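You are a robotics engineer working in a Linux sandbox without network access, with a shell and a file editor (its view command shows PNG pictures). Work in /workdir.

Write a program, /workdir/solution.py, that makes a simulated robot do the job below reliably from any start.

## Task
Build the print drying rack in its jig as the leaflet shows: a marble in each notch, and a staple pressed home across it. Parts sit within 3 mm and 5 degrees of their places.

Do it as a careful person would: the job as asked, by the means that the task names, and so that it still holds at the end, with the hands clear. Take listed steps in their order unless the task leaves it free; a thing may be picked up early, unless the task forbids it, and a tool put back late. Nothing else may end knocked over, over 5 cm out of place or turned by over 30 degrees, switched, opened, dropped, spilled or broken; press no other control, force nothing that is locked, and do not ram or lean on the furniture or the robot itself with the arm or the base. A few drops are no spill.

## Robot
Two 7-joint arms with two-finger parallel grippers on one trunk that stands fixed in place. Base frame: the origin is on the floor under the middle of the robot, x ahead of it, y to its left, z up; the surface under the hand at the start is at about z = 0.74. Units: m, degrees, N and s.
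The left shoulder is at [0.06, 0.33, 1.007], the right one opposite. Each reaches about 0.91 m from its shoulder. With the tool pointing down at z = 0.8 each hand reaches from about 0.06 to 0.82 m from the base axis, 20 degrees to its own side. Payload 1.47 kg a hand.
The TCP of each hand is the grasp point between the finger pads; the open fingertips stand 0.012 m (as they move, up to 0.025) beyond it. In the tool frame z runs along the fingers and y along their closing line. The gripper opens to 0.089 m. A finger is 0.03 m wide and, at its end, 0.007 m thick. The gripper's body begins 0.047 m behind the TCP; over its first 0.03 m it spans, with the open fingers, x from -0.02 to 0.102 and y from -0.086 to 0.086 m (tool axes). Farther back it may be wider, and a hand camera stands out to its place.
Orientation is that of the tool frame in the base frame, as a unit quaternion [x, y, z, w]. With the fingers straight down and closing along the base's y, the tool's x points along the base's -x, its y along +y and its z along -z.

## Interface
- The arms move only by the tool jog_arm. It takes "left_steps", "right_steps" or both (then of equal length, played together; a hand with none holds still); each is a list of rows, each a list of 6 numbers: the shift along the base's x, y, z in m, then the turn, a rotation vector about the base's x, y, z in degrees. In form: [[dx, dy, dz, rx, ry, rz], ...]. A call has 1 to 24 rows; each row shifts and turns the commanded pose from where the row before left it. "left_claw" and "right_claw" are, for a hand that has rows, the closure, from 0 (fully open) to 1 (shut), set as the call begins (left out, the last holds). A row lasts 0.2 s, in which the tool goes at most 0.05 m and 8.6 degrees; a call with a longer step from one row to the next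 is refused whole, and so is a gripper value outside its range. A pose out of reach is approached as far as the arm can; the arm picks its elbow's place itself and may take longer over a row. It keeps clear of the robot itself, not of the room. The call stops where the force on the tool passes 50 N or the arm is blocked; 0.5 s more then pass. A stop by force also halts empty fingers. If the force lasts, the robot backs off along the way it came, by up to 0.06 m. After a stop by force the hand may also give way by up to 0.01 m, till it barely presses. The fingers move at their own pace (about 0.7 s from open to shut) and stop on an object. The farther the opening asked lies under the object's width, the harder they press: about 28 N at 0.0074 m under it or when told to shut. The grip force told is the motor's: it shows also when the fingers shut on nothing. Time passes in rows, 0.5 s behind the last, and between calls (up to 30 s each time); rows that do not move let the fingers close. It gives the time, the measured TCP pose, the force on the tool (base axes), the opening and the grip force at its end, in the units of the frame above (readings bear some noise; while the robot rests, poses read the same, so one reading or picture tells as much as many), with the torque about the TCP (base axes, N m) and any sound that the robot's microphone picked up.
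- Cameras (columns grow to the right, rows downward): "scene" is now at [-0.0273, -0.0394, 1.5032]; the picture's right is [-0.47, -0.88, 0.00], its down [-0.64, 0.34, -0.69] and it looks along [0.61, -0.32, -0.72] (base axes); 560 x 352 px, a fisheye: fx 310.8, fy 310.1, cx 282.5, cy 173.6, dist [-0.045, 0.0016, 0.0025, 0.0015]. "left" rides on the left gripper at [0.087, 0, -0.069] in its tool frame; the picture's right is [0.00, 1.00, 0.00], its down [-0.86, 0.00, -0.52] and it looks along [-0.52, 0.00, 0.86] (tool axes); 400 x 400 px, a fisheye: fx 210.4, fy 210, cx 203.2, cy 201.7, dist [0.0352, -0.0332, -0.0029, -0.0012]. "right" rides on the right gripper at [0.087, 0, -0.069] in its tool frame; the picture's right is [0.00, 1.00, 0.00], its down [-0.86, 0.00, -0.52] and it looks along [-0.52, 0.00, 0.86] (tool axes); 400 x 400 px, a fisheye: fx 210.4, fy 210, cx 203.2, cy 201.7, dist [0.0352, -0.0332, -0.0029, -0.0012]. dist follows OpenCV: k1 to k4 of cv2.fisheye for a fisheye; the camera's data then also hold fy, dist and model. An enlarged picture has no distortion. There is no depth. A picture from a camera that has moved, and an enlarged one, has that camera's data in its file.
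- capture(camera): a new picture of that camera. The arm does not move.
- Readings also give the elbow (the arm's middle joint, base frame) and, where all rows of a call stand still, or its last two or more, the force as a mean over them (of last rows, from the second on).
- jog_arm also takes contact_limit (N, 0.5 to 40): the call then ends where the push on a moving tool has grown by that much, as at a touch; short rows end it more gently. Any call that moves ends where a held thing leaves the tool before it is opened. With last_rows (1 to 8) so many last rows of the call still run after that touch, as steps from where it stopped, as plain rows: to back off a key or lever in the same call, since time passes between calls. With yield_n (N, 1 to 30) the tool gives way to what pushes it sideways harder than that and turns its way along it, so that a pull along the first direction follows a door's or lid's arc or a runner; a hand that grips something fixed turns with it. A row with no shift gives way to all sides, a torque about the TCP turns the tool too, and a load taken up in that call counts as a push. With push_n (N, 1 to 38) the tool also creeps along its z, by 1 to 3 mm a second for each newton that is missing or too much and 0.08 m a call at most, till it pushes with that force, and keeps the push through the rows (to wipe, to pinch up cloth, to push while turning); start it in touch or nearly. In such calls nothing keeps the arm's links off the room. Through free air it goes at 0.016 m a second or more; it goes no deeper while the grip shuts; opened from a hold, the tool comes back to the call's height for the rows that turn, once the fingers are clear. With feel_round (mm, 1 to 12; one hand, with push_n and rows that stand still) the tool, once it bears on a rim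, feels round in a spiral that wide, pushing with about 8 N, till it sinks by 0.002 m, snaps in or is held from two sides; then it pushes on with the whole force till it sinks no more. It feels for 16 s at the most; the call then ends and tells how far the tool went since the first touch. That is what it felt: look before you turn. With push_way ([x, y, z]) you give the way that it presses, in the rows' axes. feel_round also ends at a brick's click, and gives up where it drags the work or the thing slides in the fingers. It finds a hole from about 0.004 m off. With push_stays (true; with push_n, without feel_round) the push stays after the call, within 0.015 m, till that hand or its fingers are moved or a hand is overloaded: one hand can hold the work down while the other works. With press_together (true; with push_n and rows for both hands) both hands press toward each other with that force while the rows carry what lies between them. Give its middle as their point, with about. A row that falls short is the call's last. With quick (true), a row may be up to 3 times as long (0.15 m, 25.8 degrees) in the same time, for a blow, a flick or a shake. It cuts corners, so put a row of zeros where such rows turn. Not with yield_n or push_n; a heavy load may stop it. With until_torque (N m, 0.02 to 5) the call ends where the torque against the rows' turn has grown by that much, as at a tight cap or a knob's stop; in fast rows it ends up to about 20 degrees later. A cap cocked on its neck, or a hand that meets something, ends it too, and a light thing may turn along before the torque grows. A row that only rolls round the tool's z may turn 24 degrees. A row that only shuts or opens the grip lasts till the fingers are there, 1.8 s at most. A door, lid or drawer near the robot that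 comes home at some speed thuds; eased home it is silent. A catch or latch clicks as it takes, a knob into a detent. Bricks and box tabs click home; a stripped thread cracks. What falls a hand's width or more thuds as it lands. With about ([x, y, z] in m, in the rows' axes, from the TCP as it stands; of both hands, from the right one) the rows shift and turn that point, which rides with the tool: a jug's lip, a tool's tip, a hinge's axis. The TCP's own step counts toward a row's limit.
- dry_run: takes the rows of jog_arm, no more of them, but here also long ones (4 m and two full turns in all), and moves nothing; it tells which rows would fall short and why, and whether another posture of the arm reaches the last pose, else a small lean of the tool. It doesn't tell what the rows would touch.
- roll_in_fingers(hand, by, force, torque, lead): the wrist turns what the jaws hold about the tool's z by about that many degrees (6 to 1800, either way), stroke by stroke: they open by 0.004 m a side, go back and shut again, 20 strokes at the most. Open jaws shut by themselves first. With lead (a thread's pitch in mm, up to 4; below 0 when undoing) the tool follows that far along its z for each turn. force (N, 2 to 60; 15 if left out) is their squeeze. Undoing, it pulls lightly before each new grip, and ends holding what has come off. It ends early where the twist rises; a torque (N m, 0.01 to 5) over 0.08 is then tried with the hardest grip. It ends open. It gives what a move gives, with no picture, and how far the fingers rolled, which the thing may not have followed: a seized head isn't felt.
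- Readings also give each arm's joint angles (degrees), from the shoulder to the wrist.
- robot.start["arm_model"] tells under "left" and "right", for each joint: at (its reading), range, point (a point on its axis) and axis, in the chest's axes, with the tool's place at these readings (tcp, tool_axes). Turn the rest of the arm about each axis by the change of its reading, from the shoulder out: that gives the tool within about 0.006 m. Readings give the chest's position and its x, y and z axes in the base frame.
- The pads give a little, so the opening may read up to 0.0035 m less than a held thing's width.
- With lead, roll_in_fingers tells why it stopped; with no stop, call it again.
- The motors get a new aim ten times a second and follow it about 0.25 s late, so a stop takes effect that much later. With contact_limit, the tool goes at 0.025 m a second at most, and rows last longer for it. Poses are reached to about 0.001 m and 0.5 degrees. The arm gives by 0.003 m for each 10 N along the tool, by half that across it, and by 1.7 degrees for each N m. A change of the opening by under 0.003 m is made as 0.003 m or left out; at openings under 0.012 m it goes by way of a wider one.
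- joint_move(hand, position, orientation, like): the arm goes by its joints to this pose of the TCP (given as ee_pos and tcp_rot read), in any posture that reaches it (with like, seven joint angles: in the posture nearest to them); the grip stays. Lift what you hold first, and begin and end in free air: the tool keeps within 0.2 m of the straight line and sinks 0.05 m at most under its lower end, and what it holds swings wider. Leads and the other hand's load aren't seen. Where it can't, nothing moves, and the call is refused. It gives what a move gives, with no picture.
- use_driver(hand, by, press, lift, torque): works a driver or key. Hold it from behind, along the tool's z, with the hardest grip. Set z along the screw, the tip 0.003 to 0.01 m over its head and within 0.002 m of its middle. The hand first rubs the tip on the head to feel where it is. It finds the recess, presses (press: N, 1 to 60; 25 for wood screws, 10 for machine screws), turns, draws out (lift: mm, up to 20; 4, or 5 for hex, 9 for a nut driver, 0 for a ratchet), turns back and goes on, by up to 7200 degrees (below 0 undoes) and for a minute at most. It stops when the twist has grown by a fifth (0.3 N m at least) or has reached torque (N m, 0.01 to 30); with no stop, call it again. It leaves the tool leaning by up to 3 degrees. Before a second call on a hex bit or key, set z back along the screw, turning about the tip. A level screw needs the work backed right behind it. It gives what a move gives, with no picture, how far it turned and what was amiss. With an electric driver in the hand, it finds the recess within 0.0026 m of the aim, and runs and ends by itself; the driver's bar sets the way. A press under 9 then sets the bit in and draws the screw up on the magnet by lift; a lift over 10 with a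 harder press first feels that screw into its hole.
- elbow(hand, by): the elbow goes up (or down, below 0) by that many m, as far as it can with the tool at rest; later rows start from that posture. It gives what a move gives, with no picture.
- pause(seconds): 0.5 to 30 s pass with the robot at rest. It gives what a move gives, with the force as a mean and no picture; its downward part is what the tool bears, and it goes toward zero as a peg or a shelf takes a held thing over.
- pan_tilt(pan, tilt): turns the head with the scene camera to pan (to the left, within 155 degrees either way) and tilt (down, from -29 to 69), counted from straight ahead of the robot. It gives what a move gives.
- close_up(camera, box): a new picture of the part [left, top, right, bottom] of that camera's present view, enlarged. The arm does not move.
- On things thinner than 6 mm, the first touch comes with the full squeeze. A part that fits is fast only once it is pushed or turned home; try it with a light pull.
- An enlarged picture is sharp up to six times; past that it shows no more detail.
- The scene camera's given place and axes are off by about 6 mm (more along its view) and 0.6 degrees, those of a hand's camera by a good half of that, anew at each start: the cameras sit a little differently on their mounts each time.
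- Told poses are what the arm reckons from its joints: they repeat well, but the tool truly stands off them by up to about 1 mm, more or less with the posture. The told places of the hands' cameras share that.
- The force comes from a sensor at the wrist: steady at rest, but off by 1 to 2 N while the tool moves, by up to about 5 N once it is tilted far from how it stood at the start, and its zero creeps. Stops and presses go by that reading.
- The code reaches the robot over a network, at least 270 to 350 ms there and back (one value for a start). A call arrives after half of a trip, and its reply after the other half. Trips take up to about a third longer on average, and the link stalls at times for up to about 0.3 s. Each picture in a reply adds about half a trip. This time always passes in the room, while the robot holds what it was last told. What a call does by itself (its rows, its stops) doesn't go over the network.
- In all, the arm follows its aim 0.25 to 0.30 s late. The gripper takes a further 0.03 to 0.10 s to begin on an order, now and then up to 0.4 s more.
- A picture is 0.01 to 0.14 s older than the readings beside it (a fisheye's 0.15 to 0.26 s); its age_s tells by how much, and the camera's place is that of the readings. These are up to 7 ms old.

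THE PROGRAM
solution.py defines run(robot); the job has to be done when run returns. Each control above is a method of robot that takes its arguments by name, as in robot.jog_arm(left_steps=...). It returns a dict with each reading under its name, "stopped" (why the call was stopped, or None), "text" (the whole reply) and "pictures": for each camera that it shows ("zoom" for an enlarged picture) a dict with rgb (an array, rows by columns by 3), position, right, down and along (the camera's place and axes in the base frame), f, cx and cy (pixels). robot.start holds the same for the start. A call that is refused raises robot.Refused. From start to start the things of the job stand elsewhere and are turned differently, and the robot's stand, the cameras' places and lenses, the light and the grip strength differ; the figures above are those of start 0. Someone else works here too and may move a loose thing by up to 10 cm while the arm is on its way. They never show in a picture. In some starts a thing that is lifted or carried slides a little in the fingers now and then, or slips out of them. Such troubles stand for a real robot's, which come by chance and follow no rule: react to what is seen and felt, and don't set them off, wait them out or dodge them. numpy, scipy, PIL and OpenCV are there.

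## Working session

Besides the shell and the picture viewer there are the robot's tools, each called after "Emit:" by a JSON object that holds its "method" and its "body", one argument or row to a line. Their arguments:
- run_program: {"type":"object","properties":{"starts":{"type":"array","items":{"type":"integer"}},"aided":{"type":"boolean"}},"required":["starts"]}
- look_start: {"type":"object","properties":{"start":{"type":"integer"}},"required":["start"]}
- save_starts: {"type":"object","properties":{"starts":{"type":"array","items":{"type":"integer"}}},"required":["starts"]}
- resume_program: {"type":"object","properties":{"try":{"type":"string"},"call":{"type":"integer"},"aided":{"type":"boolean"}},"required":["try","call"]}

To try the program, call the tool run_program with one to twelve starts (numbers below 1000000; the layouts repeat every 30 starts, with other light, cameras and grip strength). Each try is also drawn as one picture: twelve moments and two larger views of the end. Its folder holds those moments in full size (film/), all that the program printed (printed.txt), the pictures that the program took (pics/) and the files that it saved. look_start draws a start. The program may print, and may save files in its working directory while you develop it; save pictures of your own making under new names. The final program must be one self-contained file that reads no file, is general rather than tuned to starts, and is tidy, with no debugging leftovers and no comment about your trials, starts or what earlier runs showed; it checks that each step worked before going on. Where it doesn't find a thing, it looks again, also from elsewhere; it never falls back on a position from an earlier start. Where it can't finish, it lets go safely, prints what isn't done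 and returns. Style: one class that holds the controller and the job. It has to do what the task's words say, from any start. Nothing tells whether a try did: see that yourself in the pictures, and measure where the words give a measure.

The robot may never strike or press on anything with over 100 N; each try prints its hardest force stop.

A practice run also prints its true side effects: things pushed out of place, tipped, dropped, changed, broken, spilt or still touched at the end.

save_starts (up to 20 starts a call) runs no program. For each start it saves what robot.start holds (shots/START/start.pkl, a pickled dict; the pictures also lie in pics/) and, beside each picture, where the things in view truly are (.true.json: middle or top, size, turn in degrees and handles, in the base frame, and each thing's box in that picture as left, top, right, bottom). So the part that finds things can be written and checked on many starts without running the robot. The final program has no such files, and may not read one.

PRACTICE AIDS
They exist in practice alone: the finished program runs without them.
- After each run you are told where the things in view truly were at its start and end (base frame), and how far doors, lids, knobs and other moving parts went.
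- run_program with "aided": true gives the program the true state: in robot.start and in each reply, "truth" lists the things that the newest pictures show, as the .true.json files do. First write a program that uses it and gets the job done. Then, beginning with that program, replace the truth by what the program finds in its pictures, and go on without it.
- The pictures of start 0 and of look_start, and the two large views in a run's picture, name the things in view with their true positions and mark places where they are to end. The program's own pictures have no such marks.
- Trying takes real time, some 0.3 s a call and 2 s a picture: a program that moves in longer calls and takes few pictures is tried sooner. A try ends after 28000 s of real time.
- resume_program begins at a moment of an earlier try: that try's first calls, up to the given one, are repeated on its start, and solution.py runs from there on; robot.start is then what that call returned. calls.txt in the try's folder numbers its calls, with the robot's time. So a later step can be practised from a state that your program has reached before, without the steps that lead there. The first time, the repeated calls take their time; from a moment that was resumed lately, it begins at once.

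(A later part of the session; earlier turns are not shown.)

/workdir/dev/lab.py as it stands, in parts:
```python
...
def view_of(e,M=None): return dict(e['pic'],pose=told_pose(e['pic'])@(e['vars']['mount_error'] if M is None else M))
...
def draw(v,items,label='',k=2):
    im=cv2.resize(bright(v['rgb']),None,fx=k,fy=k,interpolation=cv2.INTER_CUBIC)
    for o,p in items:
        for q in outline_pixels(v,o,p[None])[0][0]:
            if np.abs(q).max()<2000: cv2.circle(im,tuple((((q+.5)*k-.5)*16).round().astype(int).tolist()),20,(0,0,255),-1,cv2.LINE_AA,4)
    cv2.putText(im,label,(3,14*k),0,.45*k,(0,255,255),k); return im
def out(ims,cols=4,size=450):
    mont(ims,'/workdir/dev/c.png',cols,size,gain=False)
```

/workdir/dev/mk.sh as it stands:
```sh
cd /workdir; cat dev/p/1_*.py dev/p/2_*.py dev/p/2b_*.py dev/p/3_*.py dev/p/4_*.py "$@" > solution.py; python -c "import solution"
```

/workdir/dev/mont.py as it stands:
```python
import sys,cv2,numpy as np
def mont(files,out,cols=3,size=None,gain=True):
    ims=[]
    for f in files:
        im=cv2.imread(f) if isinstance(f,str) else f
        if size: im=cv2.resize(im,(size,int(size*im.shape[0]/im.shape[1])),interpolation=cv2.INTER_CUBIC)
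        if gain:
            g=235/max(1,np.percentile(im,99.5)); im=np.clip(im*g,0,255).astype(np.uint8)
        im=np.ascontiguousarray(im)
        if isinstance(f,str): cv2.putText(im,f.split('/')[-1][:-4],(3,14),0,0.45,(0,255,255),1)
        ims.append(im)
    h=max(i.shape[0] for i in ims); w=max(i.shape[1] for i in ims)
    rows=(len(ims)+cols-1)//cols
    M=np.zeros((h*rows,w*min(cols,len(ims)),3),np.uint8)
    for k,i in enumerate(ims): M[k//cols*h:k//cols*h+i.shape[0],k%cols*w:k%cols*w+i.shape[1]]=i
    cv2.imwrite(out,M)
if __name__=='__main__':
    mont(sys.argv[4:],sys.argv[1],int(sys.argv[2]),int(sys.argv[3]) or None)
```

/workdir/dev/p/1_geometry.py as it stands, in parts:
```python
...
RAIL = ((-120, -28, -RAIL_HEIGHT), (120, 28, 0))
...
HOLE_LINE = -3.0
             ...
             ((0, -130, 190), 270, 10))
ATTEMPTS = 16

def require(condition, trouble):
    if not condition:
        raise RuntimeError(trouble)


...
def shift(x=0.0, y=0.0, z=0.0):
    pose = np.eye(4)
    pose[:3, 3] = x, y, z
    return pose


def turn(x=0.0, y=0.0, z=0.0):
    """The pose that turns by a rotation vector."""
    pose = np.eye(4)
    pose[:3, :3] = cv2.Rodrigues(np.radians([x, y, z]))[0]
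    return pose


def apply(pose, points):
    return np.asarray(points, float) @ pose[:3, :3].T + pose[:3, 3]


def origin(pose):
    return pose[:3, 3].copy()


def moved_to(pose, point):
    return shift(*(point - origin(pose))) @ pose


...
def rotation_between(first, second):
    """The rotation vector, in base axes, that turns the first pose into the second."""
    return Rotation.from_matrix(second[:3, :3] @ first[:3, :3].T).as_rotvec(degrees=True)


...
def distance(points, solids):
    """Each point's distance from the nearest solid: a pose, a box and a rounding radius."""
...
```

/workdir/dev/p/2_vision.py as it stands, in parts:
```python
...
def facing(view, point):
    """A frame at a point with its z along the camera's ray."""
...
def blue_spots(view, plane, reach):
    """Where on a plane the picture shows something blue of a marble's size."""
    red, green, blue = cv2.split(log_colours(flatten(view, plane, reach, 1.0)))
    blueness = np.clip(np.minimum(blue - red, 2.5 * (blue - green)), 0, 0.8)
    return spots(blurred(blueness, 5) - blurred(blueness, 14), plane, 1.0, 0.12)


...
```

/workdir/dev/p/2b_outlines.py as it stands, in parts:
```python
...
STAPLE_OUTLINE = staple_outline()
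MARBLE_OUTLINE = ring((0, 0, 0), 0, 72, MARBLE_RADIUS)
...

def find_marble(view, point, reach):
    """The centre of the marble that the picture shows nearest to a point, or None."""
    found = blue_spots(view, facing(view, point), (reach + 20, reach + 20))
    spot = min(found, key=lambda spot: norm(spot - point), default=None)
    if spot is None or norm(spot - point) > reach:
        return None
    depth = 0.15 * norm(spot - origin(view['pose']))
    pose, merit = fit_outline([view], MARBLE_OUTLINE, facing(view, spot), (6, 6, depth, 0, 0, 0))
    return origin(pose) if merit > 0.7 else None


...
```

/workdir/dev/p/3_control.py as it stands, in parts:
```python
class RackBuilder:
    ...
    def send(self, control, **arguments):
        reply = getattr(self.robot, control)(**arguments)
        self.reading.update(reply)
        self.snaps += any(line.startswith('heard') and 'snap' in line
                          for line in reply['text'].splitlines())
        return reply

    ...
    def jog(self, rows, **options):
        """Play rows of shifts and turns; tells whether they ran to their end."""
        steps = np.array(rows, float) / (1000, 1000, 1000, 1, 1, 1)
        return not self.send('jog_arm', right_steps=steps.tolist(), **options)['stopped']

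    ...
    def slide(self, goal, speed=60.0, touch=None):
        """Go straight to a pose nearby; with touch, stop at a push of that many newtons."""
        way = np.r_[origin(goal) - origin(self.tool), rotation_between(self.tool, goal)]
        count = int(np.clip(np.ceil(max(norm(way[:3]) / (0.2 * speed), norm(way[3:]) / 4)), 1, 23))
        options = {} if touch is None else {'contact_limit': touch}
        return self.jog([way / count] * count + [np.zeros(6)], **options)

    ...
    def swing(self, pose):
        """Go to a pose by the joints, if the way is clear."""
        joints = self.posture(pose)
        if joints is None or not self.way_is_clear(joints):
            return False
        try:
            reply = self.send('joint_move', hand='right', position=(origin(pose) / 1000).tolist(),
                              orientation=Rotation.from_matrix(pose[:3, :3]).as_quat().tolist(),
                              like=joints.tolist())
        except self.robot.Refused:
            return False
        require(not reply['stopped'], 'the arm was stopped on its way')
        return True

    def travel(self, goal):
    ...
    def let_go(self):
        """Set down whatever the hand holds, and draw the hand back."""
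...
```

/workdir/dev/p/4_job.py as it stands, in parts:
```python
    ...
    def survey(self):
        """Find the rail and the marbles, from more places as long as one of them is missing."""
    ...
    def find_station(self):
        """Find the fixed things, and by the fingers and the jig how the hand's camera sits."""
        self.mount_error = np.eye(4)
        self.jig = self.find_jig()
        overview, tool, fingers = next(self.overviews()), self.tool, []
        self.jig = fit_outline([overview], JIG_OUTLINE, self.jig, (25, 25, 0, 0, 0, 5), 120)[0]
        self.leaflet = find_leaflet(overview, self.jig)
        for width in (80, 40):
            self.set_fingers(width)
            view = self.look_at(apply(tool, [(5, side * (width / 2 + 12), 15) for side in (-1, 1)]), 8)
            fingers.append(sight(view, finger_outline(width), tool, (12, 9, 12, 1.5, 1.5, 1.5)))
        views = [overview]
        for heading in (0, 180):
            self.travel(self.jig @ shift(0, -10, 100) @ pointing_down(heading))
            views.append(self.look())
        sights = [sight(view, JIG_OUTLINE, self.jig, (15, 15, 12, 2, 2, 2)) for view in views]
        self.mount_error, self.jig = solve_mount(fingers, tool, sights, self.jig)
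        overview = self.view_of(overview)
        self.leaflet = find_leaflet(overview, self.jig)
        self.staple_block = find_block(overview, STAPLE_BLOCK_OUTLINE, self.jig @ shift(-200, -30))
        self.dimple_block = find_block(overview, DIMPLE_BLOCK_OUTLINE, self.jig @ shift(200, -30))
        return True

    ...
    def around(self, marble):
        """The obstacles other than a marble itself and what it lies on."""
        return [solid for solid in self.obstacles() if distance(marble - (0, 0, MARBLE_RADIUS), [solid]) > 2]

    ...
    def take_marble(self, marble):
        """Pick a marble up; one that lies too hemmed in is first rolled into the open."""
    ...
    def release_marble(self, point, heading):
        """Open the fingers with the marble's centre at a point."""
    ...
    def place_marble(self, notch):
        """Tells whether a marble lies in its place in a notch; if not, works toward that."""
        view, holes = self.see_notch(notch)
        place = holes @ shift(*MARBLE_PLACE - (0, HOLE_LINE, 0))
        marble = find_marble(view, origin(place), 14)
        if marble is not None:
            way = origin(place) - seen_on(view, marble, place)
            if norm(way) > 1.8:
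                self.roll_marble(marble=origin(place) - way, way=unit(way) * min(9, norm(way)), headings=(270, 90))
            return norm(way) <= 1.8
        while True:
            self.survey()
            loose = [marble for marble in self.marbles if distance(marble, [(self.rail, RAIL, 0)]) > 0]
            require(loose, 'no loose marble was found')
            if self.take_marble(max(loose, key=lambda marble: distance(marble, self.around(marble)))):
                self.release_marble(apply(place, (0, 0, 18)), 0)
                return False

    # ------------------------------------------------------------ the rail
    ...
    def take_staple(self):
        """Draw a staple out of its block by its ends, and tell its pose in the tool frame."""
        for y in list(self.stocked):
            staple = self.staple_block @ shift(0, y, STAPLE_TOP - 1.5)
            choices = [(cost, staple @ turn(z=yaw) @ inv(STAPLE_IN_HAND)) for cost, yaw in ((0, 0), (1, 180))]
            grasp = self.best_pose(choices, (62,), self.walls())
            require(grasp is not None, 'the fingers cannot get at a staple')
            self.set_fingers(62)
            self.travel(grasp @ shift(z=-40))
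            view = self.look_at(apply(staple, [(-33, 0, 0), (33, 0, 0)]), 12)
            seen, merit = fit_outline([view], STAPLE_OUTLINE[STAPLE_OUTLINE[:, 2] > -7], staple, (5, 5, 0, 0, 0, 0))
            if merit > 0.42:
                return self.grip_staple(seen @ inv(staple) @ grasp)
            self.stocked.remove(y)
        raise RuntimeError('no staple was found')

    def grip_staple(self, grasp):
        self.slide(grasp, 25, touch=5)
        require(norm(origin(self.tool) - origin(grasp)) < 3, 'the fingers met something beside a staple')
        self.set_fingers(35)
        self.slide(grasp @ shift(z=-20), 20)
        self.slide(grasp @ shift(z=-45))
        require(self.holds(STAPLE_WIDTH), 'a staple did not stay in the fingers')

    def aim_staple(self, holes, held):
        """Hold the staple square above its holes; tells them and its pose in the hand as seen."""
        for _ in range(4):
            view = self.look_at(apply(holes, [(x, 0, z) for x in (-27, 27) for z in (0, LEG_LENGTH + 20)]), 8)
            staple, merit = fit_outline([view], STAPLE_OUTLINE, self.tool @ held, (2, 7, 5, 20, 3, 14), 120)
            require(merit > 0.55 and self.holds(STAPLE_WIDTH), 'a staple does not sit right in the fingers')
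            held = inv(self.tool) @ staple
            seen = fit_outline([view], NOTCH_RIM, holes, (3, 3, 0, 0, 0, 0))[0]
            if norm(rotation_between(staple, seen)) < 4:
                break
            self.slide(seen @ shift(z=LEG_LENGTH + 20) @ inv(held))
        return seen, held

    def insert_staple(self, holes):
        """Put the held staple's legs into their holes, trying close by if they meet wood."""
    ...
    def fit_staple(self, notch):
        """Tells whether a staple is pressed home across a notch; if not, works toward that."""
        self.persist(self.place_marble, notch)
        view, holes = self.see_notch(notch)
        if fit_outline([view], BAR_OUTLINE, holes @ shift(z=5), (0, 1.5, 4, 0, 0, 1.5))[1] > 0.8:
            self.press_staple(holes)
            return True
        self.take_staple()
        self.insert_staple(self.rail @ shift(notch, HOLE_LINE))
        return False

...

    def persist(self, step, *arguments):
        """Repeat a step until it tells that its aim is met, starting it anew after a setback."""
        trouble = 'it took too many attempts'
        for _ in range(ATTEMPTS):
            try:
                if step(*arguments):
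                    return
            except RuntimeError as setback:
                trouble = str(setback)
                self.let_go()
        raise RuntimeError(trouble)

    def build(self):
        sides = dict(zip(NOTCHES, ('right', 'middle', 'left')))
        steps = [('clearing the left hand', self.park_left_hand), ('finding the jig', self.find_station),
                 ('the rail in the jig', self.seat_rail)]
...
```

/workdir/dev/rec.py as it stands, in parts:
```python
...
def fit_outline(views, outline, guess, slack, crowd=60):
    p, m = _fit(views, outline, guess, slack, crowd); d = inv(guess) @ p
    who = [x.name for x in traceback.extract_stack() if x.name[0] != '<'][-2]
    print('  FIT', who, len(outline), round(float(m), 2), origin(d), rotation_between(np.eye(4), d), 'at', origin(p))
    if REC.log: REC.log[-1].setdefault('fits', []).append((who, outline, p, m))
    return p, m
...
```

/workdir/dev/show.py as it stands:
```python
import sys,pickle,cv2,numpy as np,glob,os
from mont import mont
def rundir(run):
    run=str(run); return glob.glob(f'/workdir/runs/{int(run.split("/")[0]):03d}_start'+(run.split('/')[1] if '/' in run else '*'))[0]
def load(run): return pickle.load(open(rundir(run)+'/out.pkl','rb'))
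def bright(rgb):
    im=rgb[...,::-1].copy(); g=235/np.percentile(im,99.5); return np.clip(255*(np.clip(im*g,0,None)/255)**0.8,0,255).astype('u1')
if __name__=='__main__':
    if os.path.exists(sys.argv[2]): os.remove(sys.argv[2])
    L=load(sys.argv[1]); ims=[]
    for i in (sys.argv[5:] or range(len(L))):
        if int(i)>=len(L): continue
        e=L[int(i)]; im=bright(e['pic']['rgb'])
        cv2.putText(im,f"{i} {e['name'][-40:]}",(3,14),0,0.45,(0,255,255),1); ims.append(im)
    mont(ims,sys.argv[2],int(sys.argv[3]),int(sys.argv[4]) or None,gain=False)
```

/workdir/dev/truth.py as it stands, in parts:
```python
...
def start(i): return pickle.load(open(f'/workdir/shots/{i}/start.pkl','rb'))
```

```bash
cd /workdir/dev; cat > fits.py <<'E'
import sys,glob,re,numpy as np
R={}
for f in sorted(glob.glob(f'/workdir/runs/{sys.argv[1]}_*/log.txt')):
    for l in open(f):
        if l.startswith('  FIT'):
            w=l.split(); R.setdefault((w[1],w[2]),[]).append(float(w[3]))
for k,x in R.items():
    x=np.sort(x); print(*k,len(x),x[:5],'med',np.median(x).round(2),'max',x[-1], 'gap',(x[np.diff(x).argmax():][:2] if len(x)>1 else ''))
E
python fits.py 018; for s in 36 41; do grep -n SETBACK ../runs/018_start$s/log.txt | head -5; done; grep -m1 -B42 "no loose" ../runs/018_start41/log.txt | sed -e 's/  */ /g' | cut -c1-150 | head -26
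```

```text
find_station 230 2 [1.29 1.41] med 1.35 max 1.41 gap [1.29 1.41]
find_leaflet 120 4 [1.46 1.49 1.59 1.59] med 1.54 max 1.59 gap [1.49 1.59]
sight 120 4 [1.48 1.64 1.78 1.92] med 1.71 max 1.92 gap [1.48 1.64]
sight 230 6 [1.13 1.24 1.24 1.27 1.37] med 1.25 max 1.42 gap [1.13 1.24]
find_block 188 2 [1.41 1.43] med 1.42 max 1.43 gap [1.41 1.43]
find_block 138 2 [1.82 1.9 ] med 1.86 max 1.9 gap [1.82 1.9 ]
find_rail 238 1984 [0.28 0.29 0.3  0.3  0.3 ] med 0.52 max 1.81 gap [0.56 1.34]
find_marble 72 2866 [0.25 0.25 0.25 0.26 0.26] med 0.74 max 2.11 gap [1.86 2.06]
see_rail 238 4 [1.57 1.66 1.79 1.8 ] med 1.72 max 1.8 gap [1.66 1.79]
see_notch 73 501 [0.87 0.9  0.91 0.91 0.92] med 1.1 max 2.06 gap [1.38 1.49]
fit_staple 28 4 [-0.15 -0.09 -0.05  1.36] med -0.07 max 1.36 gap [-0.05  1.36]
take_staple 64 4 [0.29 0.57 0.63 0.79] med 0.6 max 0.79 gap [0.29 0.57]
aim_staple 144 6 [0.98 1.   1.01 1.05 1.1 ] med 1.03 max 1.14 gap [1.05 1.1 ]
aim_staple 73 6 [1.76 1.79 1.96 1.98 1.98] med 1.97 max 1.99 gap [1.79 1.96]
222:SETBACK no loose marble was found
289:SETBACK no loose marble was found
311:SETBACK no loose marble was found
333:SETBACK no loose marble was found
355:SETBACK no loose marble was found
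326:SETBACK no loose marble was found
348:SETBACK no loose marble was found
368:SETBACK no loose marble was found
390:SETBACK no loose marble was found
410:SETBACK no loose marble was found
 FIT take_staple 64 0.79 [-1.9 1.4 0. ] [ 0. 0. -0.] at [450.1 -5.1 765.9]
#179 t334.9 fit_staple>take_staple>grip_staple>slide [450.5 -5.6 781. ] F [0. 0.2 0. ] w 62.4 0.0 
#180 t336.3 fit_staple>take_staple>grip_staple>set_fingers [450.5 -5.6 781.2] F [-0.1 0.2 0.4] w 51.2 27.7 
#181 t338.6 fit_staple>take_staple>grip_staple>slide [449.8 -4.6 801.1] F [-0.1 0.3 -0.1] w 51.2 27.9 
#182 t340.2 fit_staple>take_staple>grip_staple>slide [450.3 -5.9 826.3] F [-0.1 0.2 -0.2] w 51.2 27.7 
#183 t347.8 fit_staple>insert_staple>travel>swing [ 530.5 -281.7 829.9] F [0. 0.3 0. ] w 51.2 27.1 
#184 pic66 fit_staple>insert_staple>aim_staple>look_at
 FIT aim_staple 144 1.01 [ 0.8 -1.9 -1.2] [7.7 2.1 1.7] at [ 528.7 -282.5 813.3]
 FIT aim_staple 73 1.96 [-0.6 0.9 0. ] [ 0. -0. -0.] at [ 531.9 -281.3 775. ]
#185 t350.0 fit_staple>insert_staple>aim_staple>slide [ 535.3 -279.6 830.4] F [0. 0.4 0. ] w 51.2 27.7 
#186 pic67 fit_staple>insert_staple>aim_staple>look_at
 FIT aim_staple 144 1.14 [-0.3 2.5 -0.1] [-8.5 -1.8 -1.1] at [ 533.9 -280.7 814.1]
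 FIT aim_staple 73 1.99 [-0.3 0.8 0. ] [ 0. -0. -0.] at [ 531.9 -281.6 775. ]
#187 t352.4 fit_staple>insert_staple>aim_staple>slide [ 531.1 -280.7 831.5] F [0. 0.3 0. ] w 51.2 28.2 
#188 pic68 fit_staple>insert_staple>aim_staple>look_at
 FIT aim_staple 144 1.05 [ 0.3 -0.4 0.2] [-0.5 0.1 -0.2] at [ 531.7 -281.5 815.3]
 FIT aim_staple 73 1.98 [-0.7 1. 0. ] [ 0. -0. -0.] at [ 532. -281.1 775. ]
#189 t355.0 fit_staple>insert_staple>slide [ 530.7 -281.2 815.2] F [-0.1 0.3 -0.1] w 51.2 27.8 
#190 t356.4 fit_staple>insert_staple>slide [ 530.6 -280. 812.6] F [0.1 0.2 0.1] w 51.2 28.2 
#191 t359.1 fit_staple>insert_staple>slide [ 531.9 -280.1 800.9] F [ 0.1 -0.2 -0.1] w 51.2 28.0 
#192 t360.5 fit_staple>insert_staple>set_fingers [ 531.8 -280.1 800.9] F [-0.1 0.2 0. ] w 60.0 0.2 
#193 t362.2 fit_staple>insert_staple>rise>slide [ 532.1 -280.3 830.7] F [ 0. 0.3 -0.1] w 60.0 0.1 
#194 t364.8 fit_staple>place_marble>see_notch>travel>swing [ 530.6 -198.3 833. ] F [ 0. 0.2 -0.1] w 60.0 0.1 
#195 pic69 fit_staple>place_marble>see_notch>look_at
 FIT see_notch 73 1.34 [-1.3 0.5 0. ] [ 0. -0. -0.] at [ 531.5 -280.5 775. ]
#196 t368.1 fit_staple>place_marble>survey>overviews>travel>swing [ 544.8 -215.4 990.5] F [ 0. 0.3 -0.3] w 60.0 0.0 
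```

```bash
cd /workdir/dev && python - <<'E'
import pickle
for s in (36,41):
    f=f'/workdir/runs/018_start{s}/out.pkl'; L=pickle.load(open(f,'rb')); pickle.dump(L[:110],open(f,'wb'))
E
rm -rf ../runs/018_*/pics; df -h /workdir | tail -1; cat > v.py <<'E'
from lab import *
# v.py cols size RUN/START:idx,idx ...
ims=[]
for a in sys.argv[3:]:
    r,I=a.split(':'); L=load(r)
    for i in I.split(','):
        raw=i.endswith('r'); e=L[int(i.rstrip('r'))]; F=[] if raw else e.get('fits',[])
        if F and F[0][0]=='find_rail': F=[max(F,key=lambda f:f[3])]
        ims.append(draw(view_of(e),[(f[1],f[2]) for f in F],f"{r} {i} "+' '.join('%.2f'%f[3] for f in F)))
out(ims,int(sys.argv[1]),int(sys.argv[2]))
E
python v.py 5 380 18/41:66,67,69,71,72,73,74,75,76,77
```

```text
/dev/vda        252G  2.4G   79G   3% /
```

View /workdir/dev/c.png

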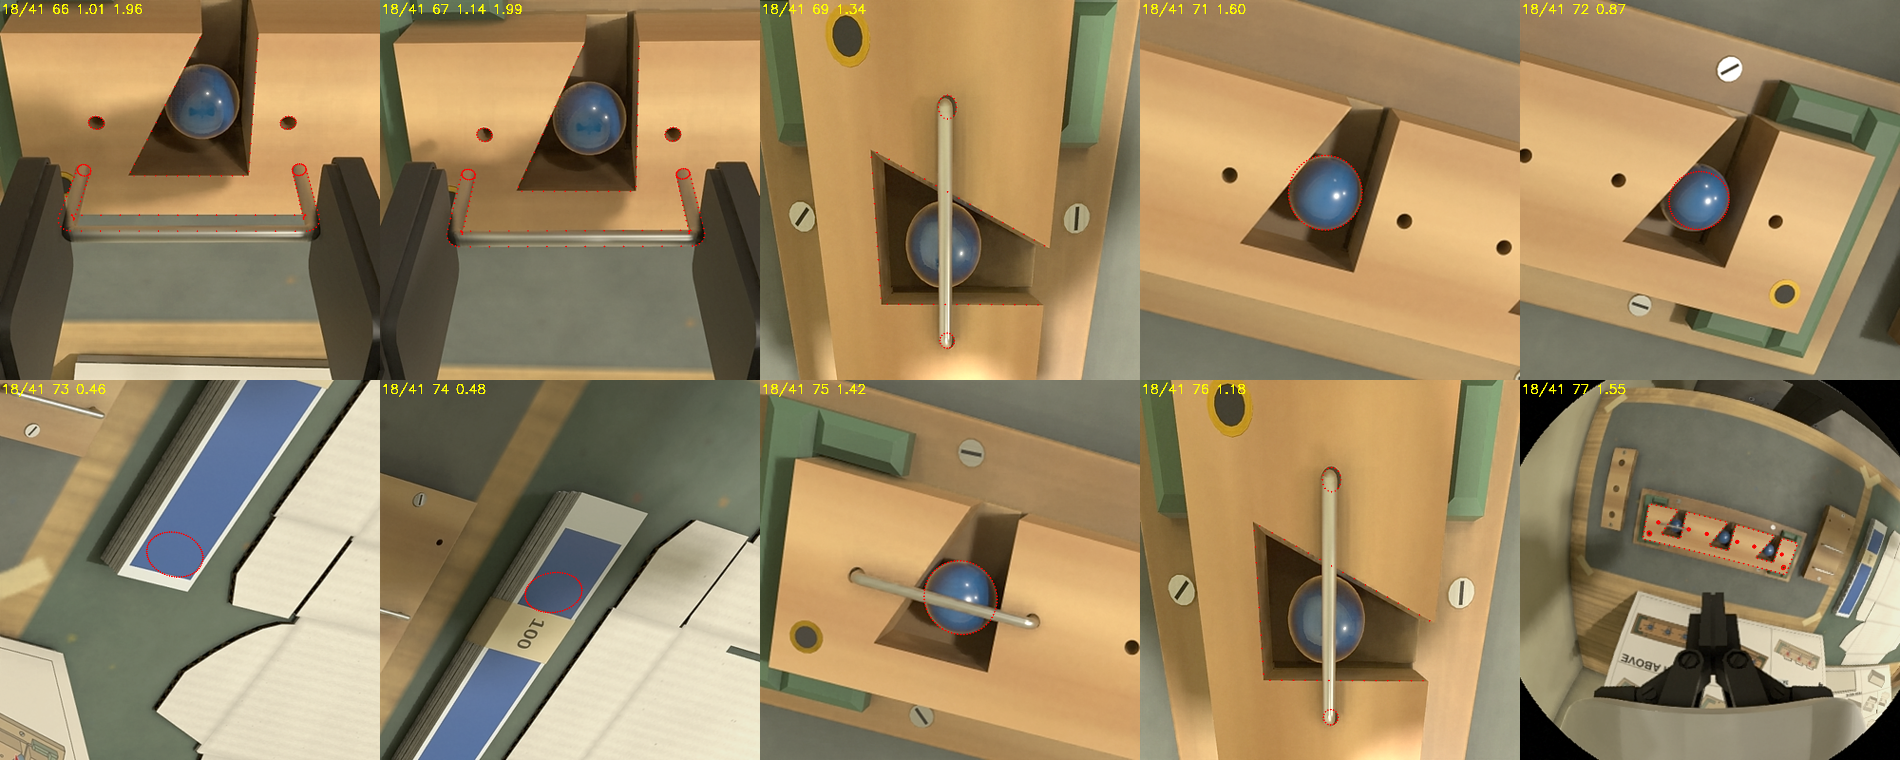

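```bash
cd /workdir/dev && cat > t17.py <<'E'
from lab import *
for r in sys.argv[1:]:
    C=pickle.load(open(rundir(r)+'/calls.pkl','rb')); cmd=None; s=''
    for c in C[:330]:
        p=np.array(c['state']['right_ee_pos'])*1e3
        if c['name']=='joint_move': cmd=np.array(c['args']['position'])*1e3; d='\nJ'
        elif 'right_steps' in c['args'] and cmd is not None: w=np.array(c['args']['right_steps'])[:,:3].sum(0)*1e3; cmd=cmd+w; d='%.1f,%.1f,%.0f'%tuple(w)
        else: continue
        if 'staple' in c['who'] and 48<c['state']['right_width']*1e3<54 and p[1]<-100: s+=f" {d}>"+'(%.1f %.1f %.1f)'%tuple(p-cmd)
    print(r,s)
E
python t17.py 18/36 18/41 9/35 9/42 9/49 8/7
```

```text
18/36  
J>(0.3 0.5 -0.0) 4.4,-0.0,1>(-0.4 0.1 -0.4) -1.6,0.2,-15>(-0.3 0.3 0.7) -0.1,-0.2,-4>(0.2 -0.2 0.1) -0.5,0.5,-11>(-0.2 0.4 0.6) 
J>(-0.4 -0.2 -0.1) 4.0,0.3,-14>(-0.2 0.7 -0.2) -0.2,-0.9,-3>(-0.4 0.1 -0.5) 0.2,0.6,-12>(-0.6 -0.0 -0.4)
18/41  
J>(0.1 0.0 -0.0) 4.9,1.8,1>(-0.0 0.3 -0.4) -4.9,-1.4,0>(0.6 0.6 0.2) -0.1,0.5,-16>(0.3 -0.4 -0.2) 0.3,1.0,-3>(-0.1 -0.1 -0.3) 0.4,-0.2,-12>(0.8 0.0 -0.0)
9/35  
J>(0.2 -0.1 0.2) -0.2,0.1,-17>(0.1 0.1 -0.3) 0.1,-0.2,-13>(-0.5 -0.0 -0.5) 
J>(-0.1 0.0 -0.0) 0.1,0.0,-17>(-0.2 0.1 -0.5) 0.1,-0.1,-13>(-0.2 -0.1 0.1) 
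J>(-0.4 0.3 -0.0) 0.4,-0.3,-17>(-0.2 -0.2 0.0) -0.2,0.5,-13>(0.0 0.1 0.3)
9/42  
J>(0.0 -0.4 -0.0) 0.0,0.4,-17>(-0.1 0.0 0.2) 0.1,-0.4,-13>(0.1 0.2 0.1) 
J>(0.4 -0.3 -0.3) -0.4,0.3,-17>(0.0 -0.1 0.3) 0.4,-0.2,-14>(-0.5 0.4 0.2) 
J>(-0.2 -0.8 -0.4) 0.2,0.8,-17>(-0.2 -0.1 -0.2) 0.0,-0.7,-13>(-0.2 0.2 0.2)
9/49  
J>(0.3 -0.3 0.4) -0.3,0.3,-17>(0.0 0.5 -0.2) 0.3,-0.8,-12>(-0.3 -0.3 9.8) 0.0,0.0,0>(1.7 1.1 -1.5) 
J>(0.3 -0.4 -0.4) -0.3,0.4,-17>(-0.8 -0.3 -0.4) 1.1,-0.1,-13>(-1.1 -0.2 10.1) 0.0,0.0,0>(-0.7 0.5 -2.1) 
J>(-0.2 0.7 -0.4) 0.2,-0.7,-17>(0.2 0.0 0.2) -0.4,0.7,-14>(0.8 -0.8 9.8) 0.0,0.0,0>(-1.4 0.9 4.2)
8/7  0.0,0.0,0>(0.2 -0.2 -0.3) 0.0,0.0,20>(0.2 -0.2 0.0) 0.0,0.0,45>(-0.2 0.3 -1.0) 
J>(0.5 0.0 -0.0) -0.5,0.0,-17>(0.0 -0.1 0.1) 0.5,0.1,-13>(0.3 -0.6 -0.5) 0.0,0.0,0>(-0.2 -0.0 0.1) 0.0,0.0,20>(-0.3 -0.6 0.0) 0.0,0.0,45>(-0.4 -0.0 -0.2) 
J>(-0.6 0.0 -0.3) 0.6,0.0,-17>(0.2 -0.5 -0.2) -0.8,0.5,-13>(-0.1 0.2 -0.5) 0.0,0.0,0>(-0.3 -0.0 0.0) 0.0,0.0,20>(-0.6 -0.3 0.0)
```

```bash
cd /workdir/dev && cat > ed.py <<'E'
def sub(p,*pairs):
    p='/workdir/dev/'+p; s=open(p).read()
    for a,b in zip(pairs[::2],pairs[1::2]):
        assert s.count(a)==1,(s.count(a),a); s=s.replace(a,b)
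    open(p,'w').write(s)
def fn(p,name,new):
    """replace a def by name"""
    import re
    p='/workdir/dev/'+p; s=open(p).read()
    m=re.search(r'^( *)def %s\(.*?\n(?=\n+ {0,%d}\S|\n*\Z)'%(name,4 if '\n    def %s('%name in '\n'+s else 0),s,re.S|re.M); assert m,name
    open(p,'w').write(s[:m.start()]+new.strip('\n')+'\n'+s[m.end():])
E
python - <<'E'
from ed import *
fn('p/2b_outlines.py','find_marble','''
def find_marble(view, point, reach):
    """The centre of a marble that the picture shows within reach of a point, or None."""
    guesses = [point, *blue_spots(view, facing(view, point), (reach + 20, reach + 20))]
    fits = [fit_outline([view], MARBLE_OUTLINE, facing(view, guess), (8, 8, depth, 0, 0, 0))
            for guess in guesses if norm(guess - point) < reach for depth in (5, 25)]
    pose, merit = max(fits, key=lambda fit: fit[1])
    return origin(pose) if merit > 0.8 else None
''')
sub('p/3_control.py',"        self.mount_error = np.eye(4)\n","        self.mount_error = np.eye(4)\n        self.aim = self.tool\n",
"""        self.reading.update(reply)
""","""        self.reading.update(reply)
        if reply.get('stopped'):
            self.aim = self.tool
""",
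"""        steps = np.array(rows, float)""","""        for row in rows:
            self.aim = moved_to(turn(*row[3:]) @ self.aim, origin(self.aim) + row[:3])
        steps = np.array(rows, float)""",
"origin(goal) - origin(self.tool), rotation_between(self.tool, goal)]","origin(goal) - origin(self.aim), rotation_between(self.aim, goal)]",
"""'the arm was stopped on its way')
""","""'the arm was stopped on its way')
        self.aim = pose
""")
sub('p/4_job.py',"""        while True:
            self.survey()
            loose = [marble for marble in self.marbles if distance(marble, [(self.rail, RAIL, 0)]) > 0]
            require(loose, 'no loose marble was found')
            if self.take_marble(max(loose, key=lambda marble: distance(marble, self.around(marble)))):
                self.release_marble(apply(place, (0, 0, 18)), 0)
                return False
""","""        self.survey()
        loose = [marble for marble in self.marbles if distance(marble, [(self.rail, RAIL, 0)]) > 0]
        require(loose, 'no loose marble was found')
        if self.take_marble(max(loose, key=lambda marble: distance(marble, self.around(marble)))):
            self.release_marble(apply(place, (0, 0, 18)), 0)
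        return False
""",
"        self.persist(self.place_marble, notch)\n","",
"""        self.take_staple()
        self.insert_staple(self.rail @ shift(notch, HOLE_LINE))
""","""        if self.place_marble(notch):
            self.take_staple()
            self.insert_staple(self.rail @ shift(notch, HOLE_LINE))
""",
"""                return self.grip_staple(seen @ inv(staple) @ grasp)
            self.stocked.remove(y)
""","""                self.grip_staple(seen @ inv(staple) @ grasp)
            self.stocked.remove(y)
            if merit > 0.42:
                return
""",
"""            staple, merit = fit_outline([view], STAPLE_OUTLINE, self.tool @ held, (2, 7, 5, 20, 3, 14), 120)
""","""            fits = [fit_outline([view], STAPLE_OUTLINE, self.tool @ held, slack, 90)
                    for slack in ((2, 4, 3, 0.5, 0.5, 12), (2, 7, 6, 20, 3, 14))]
            staple, merit = fits[int(fits[1][1] > 1.08 * fits[0][1])]
""")
fn('p/4_job.py','persist','''
    def persist(self, step, *arguments):
        """Repeat a step until it tells that its aim is met, starting it anew after a setback."""
        setbacks = 0
        for _ in range(ATTEMPTS):
            try:
                if step(*arguments):
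                    return
            except RuntimeError:
                setbacks += 1
                if setbacks == SETBACKS:
                    raise
                self.let_go()
        raise RuntimeError('a step took too many attempts')
''')
sub('p/1_geometry.py','ATTEMPTS = 16','ATTEMPTS, SETBACKS = 20, 7')
E
bash mk.sh dev/rec.py
```

```text
(no output)
```

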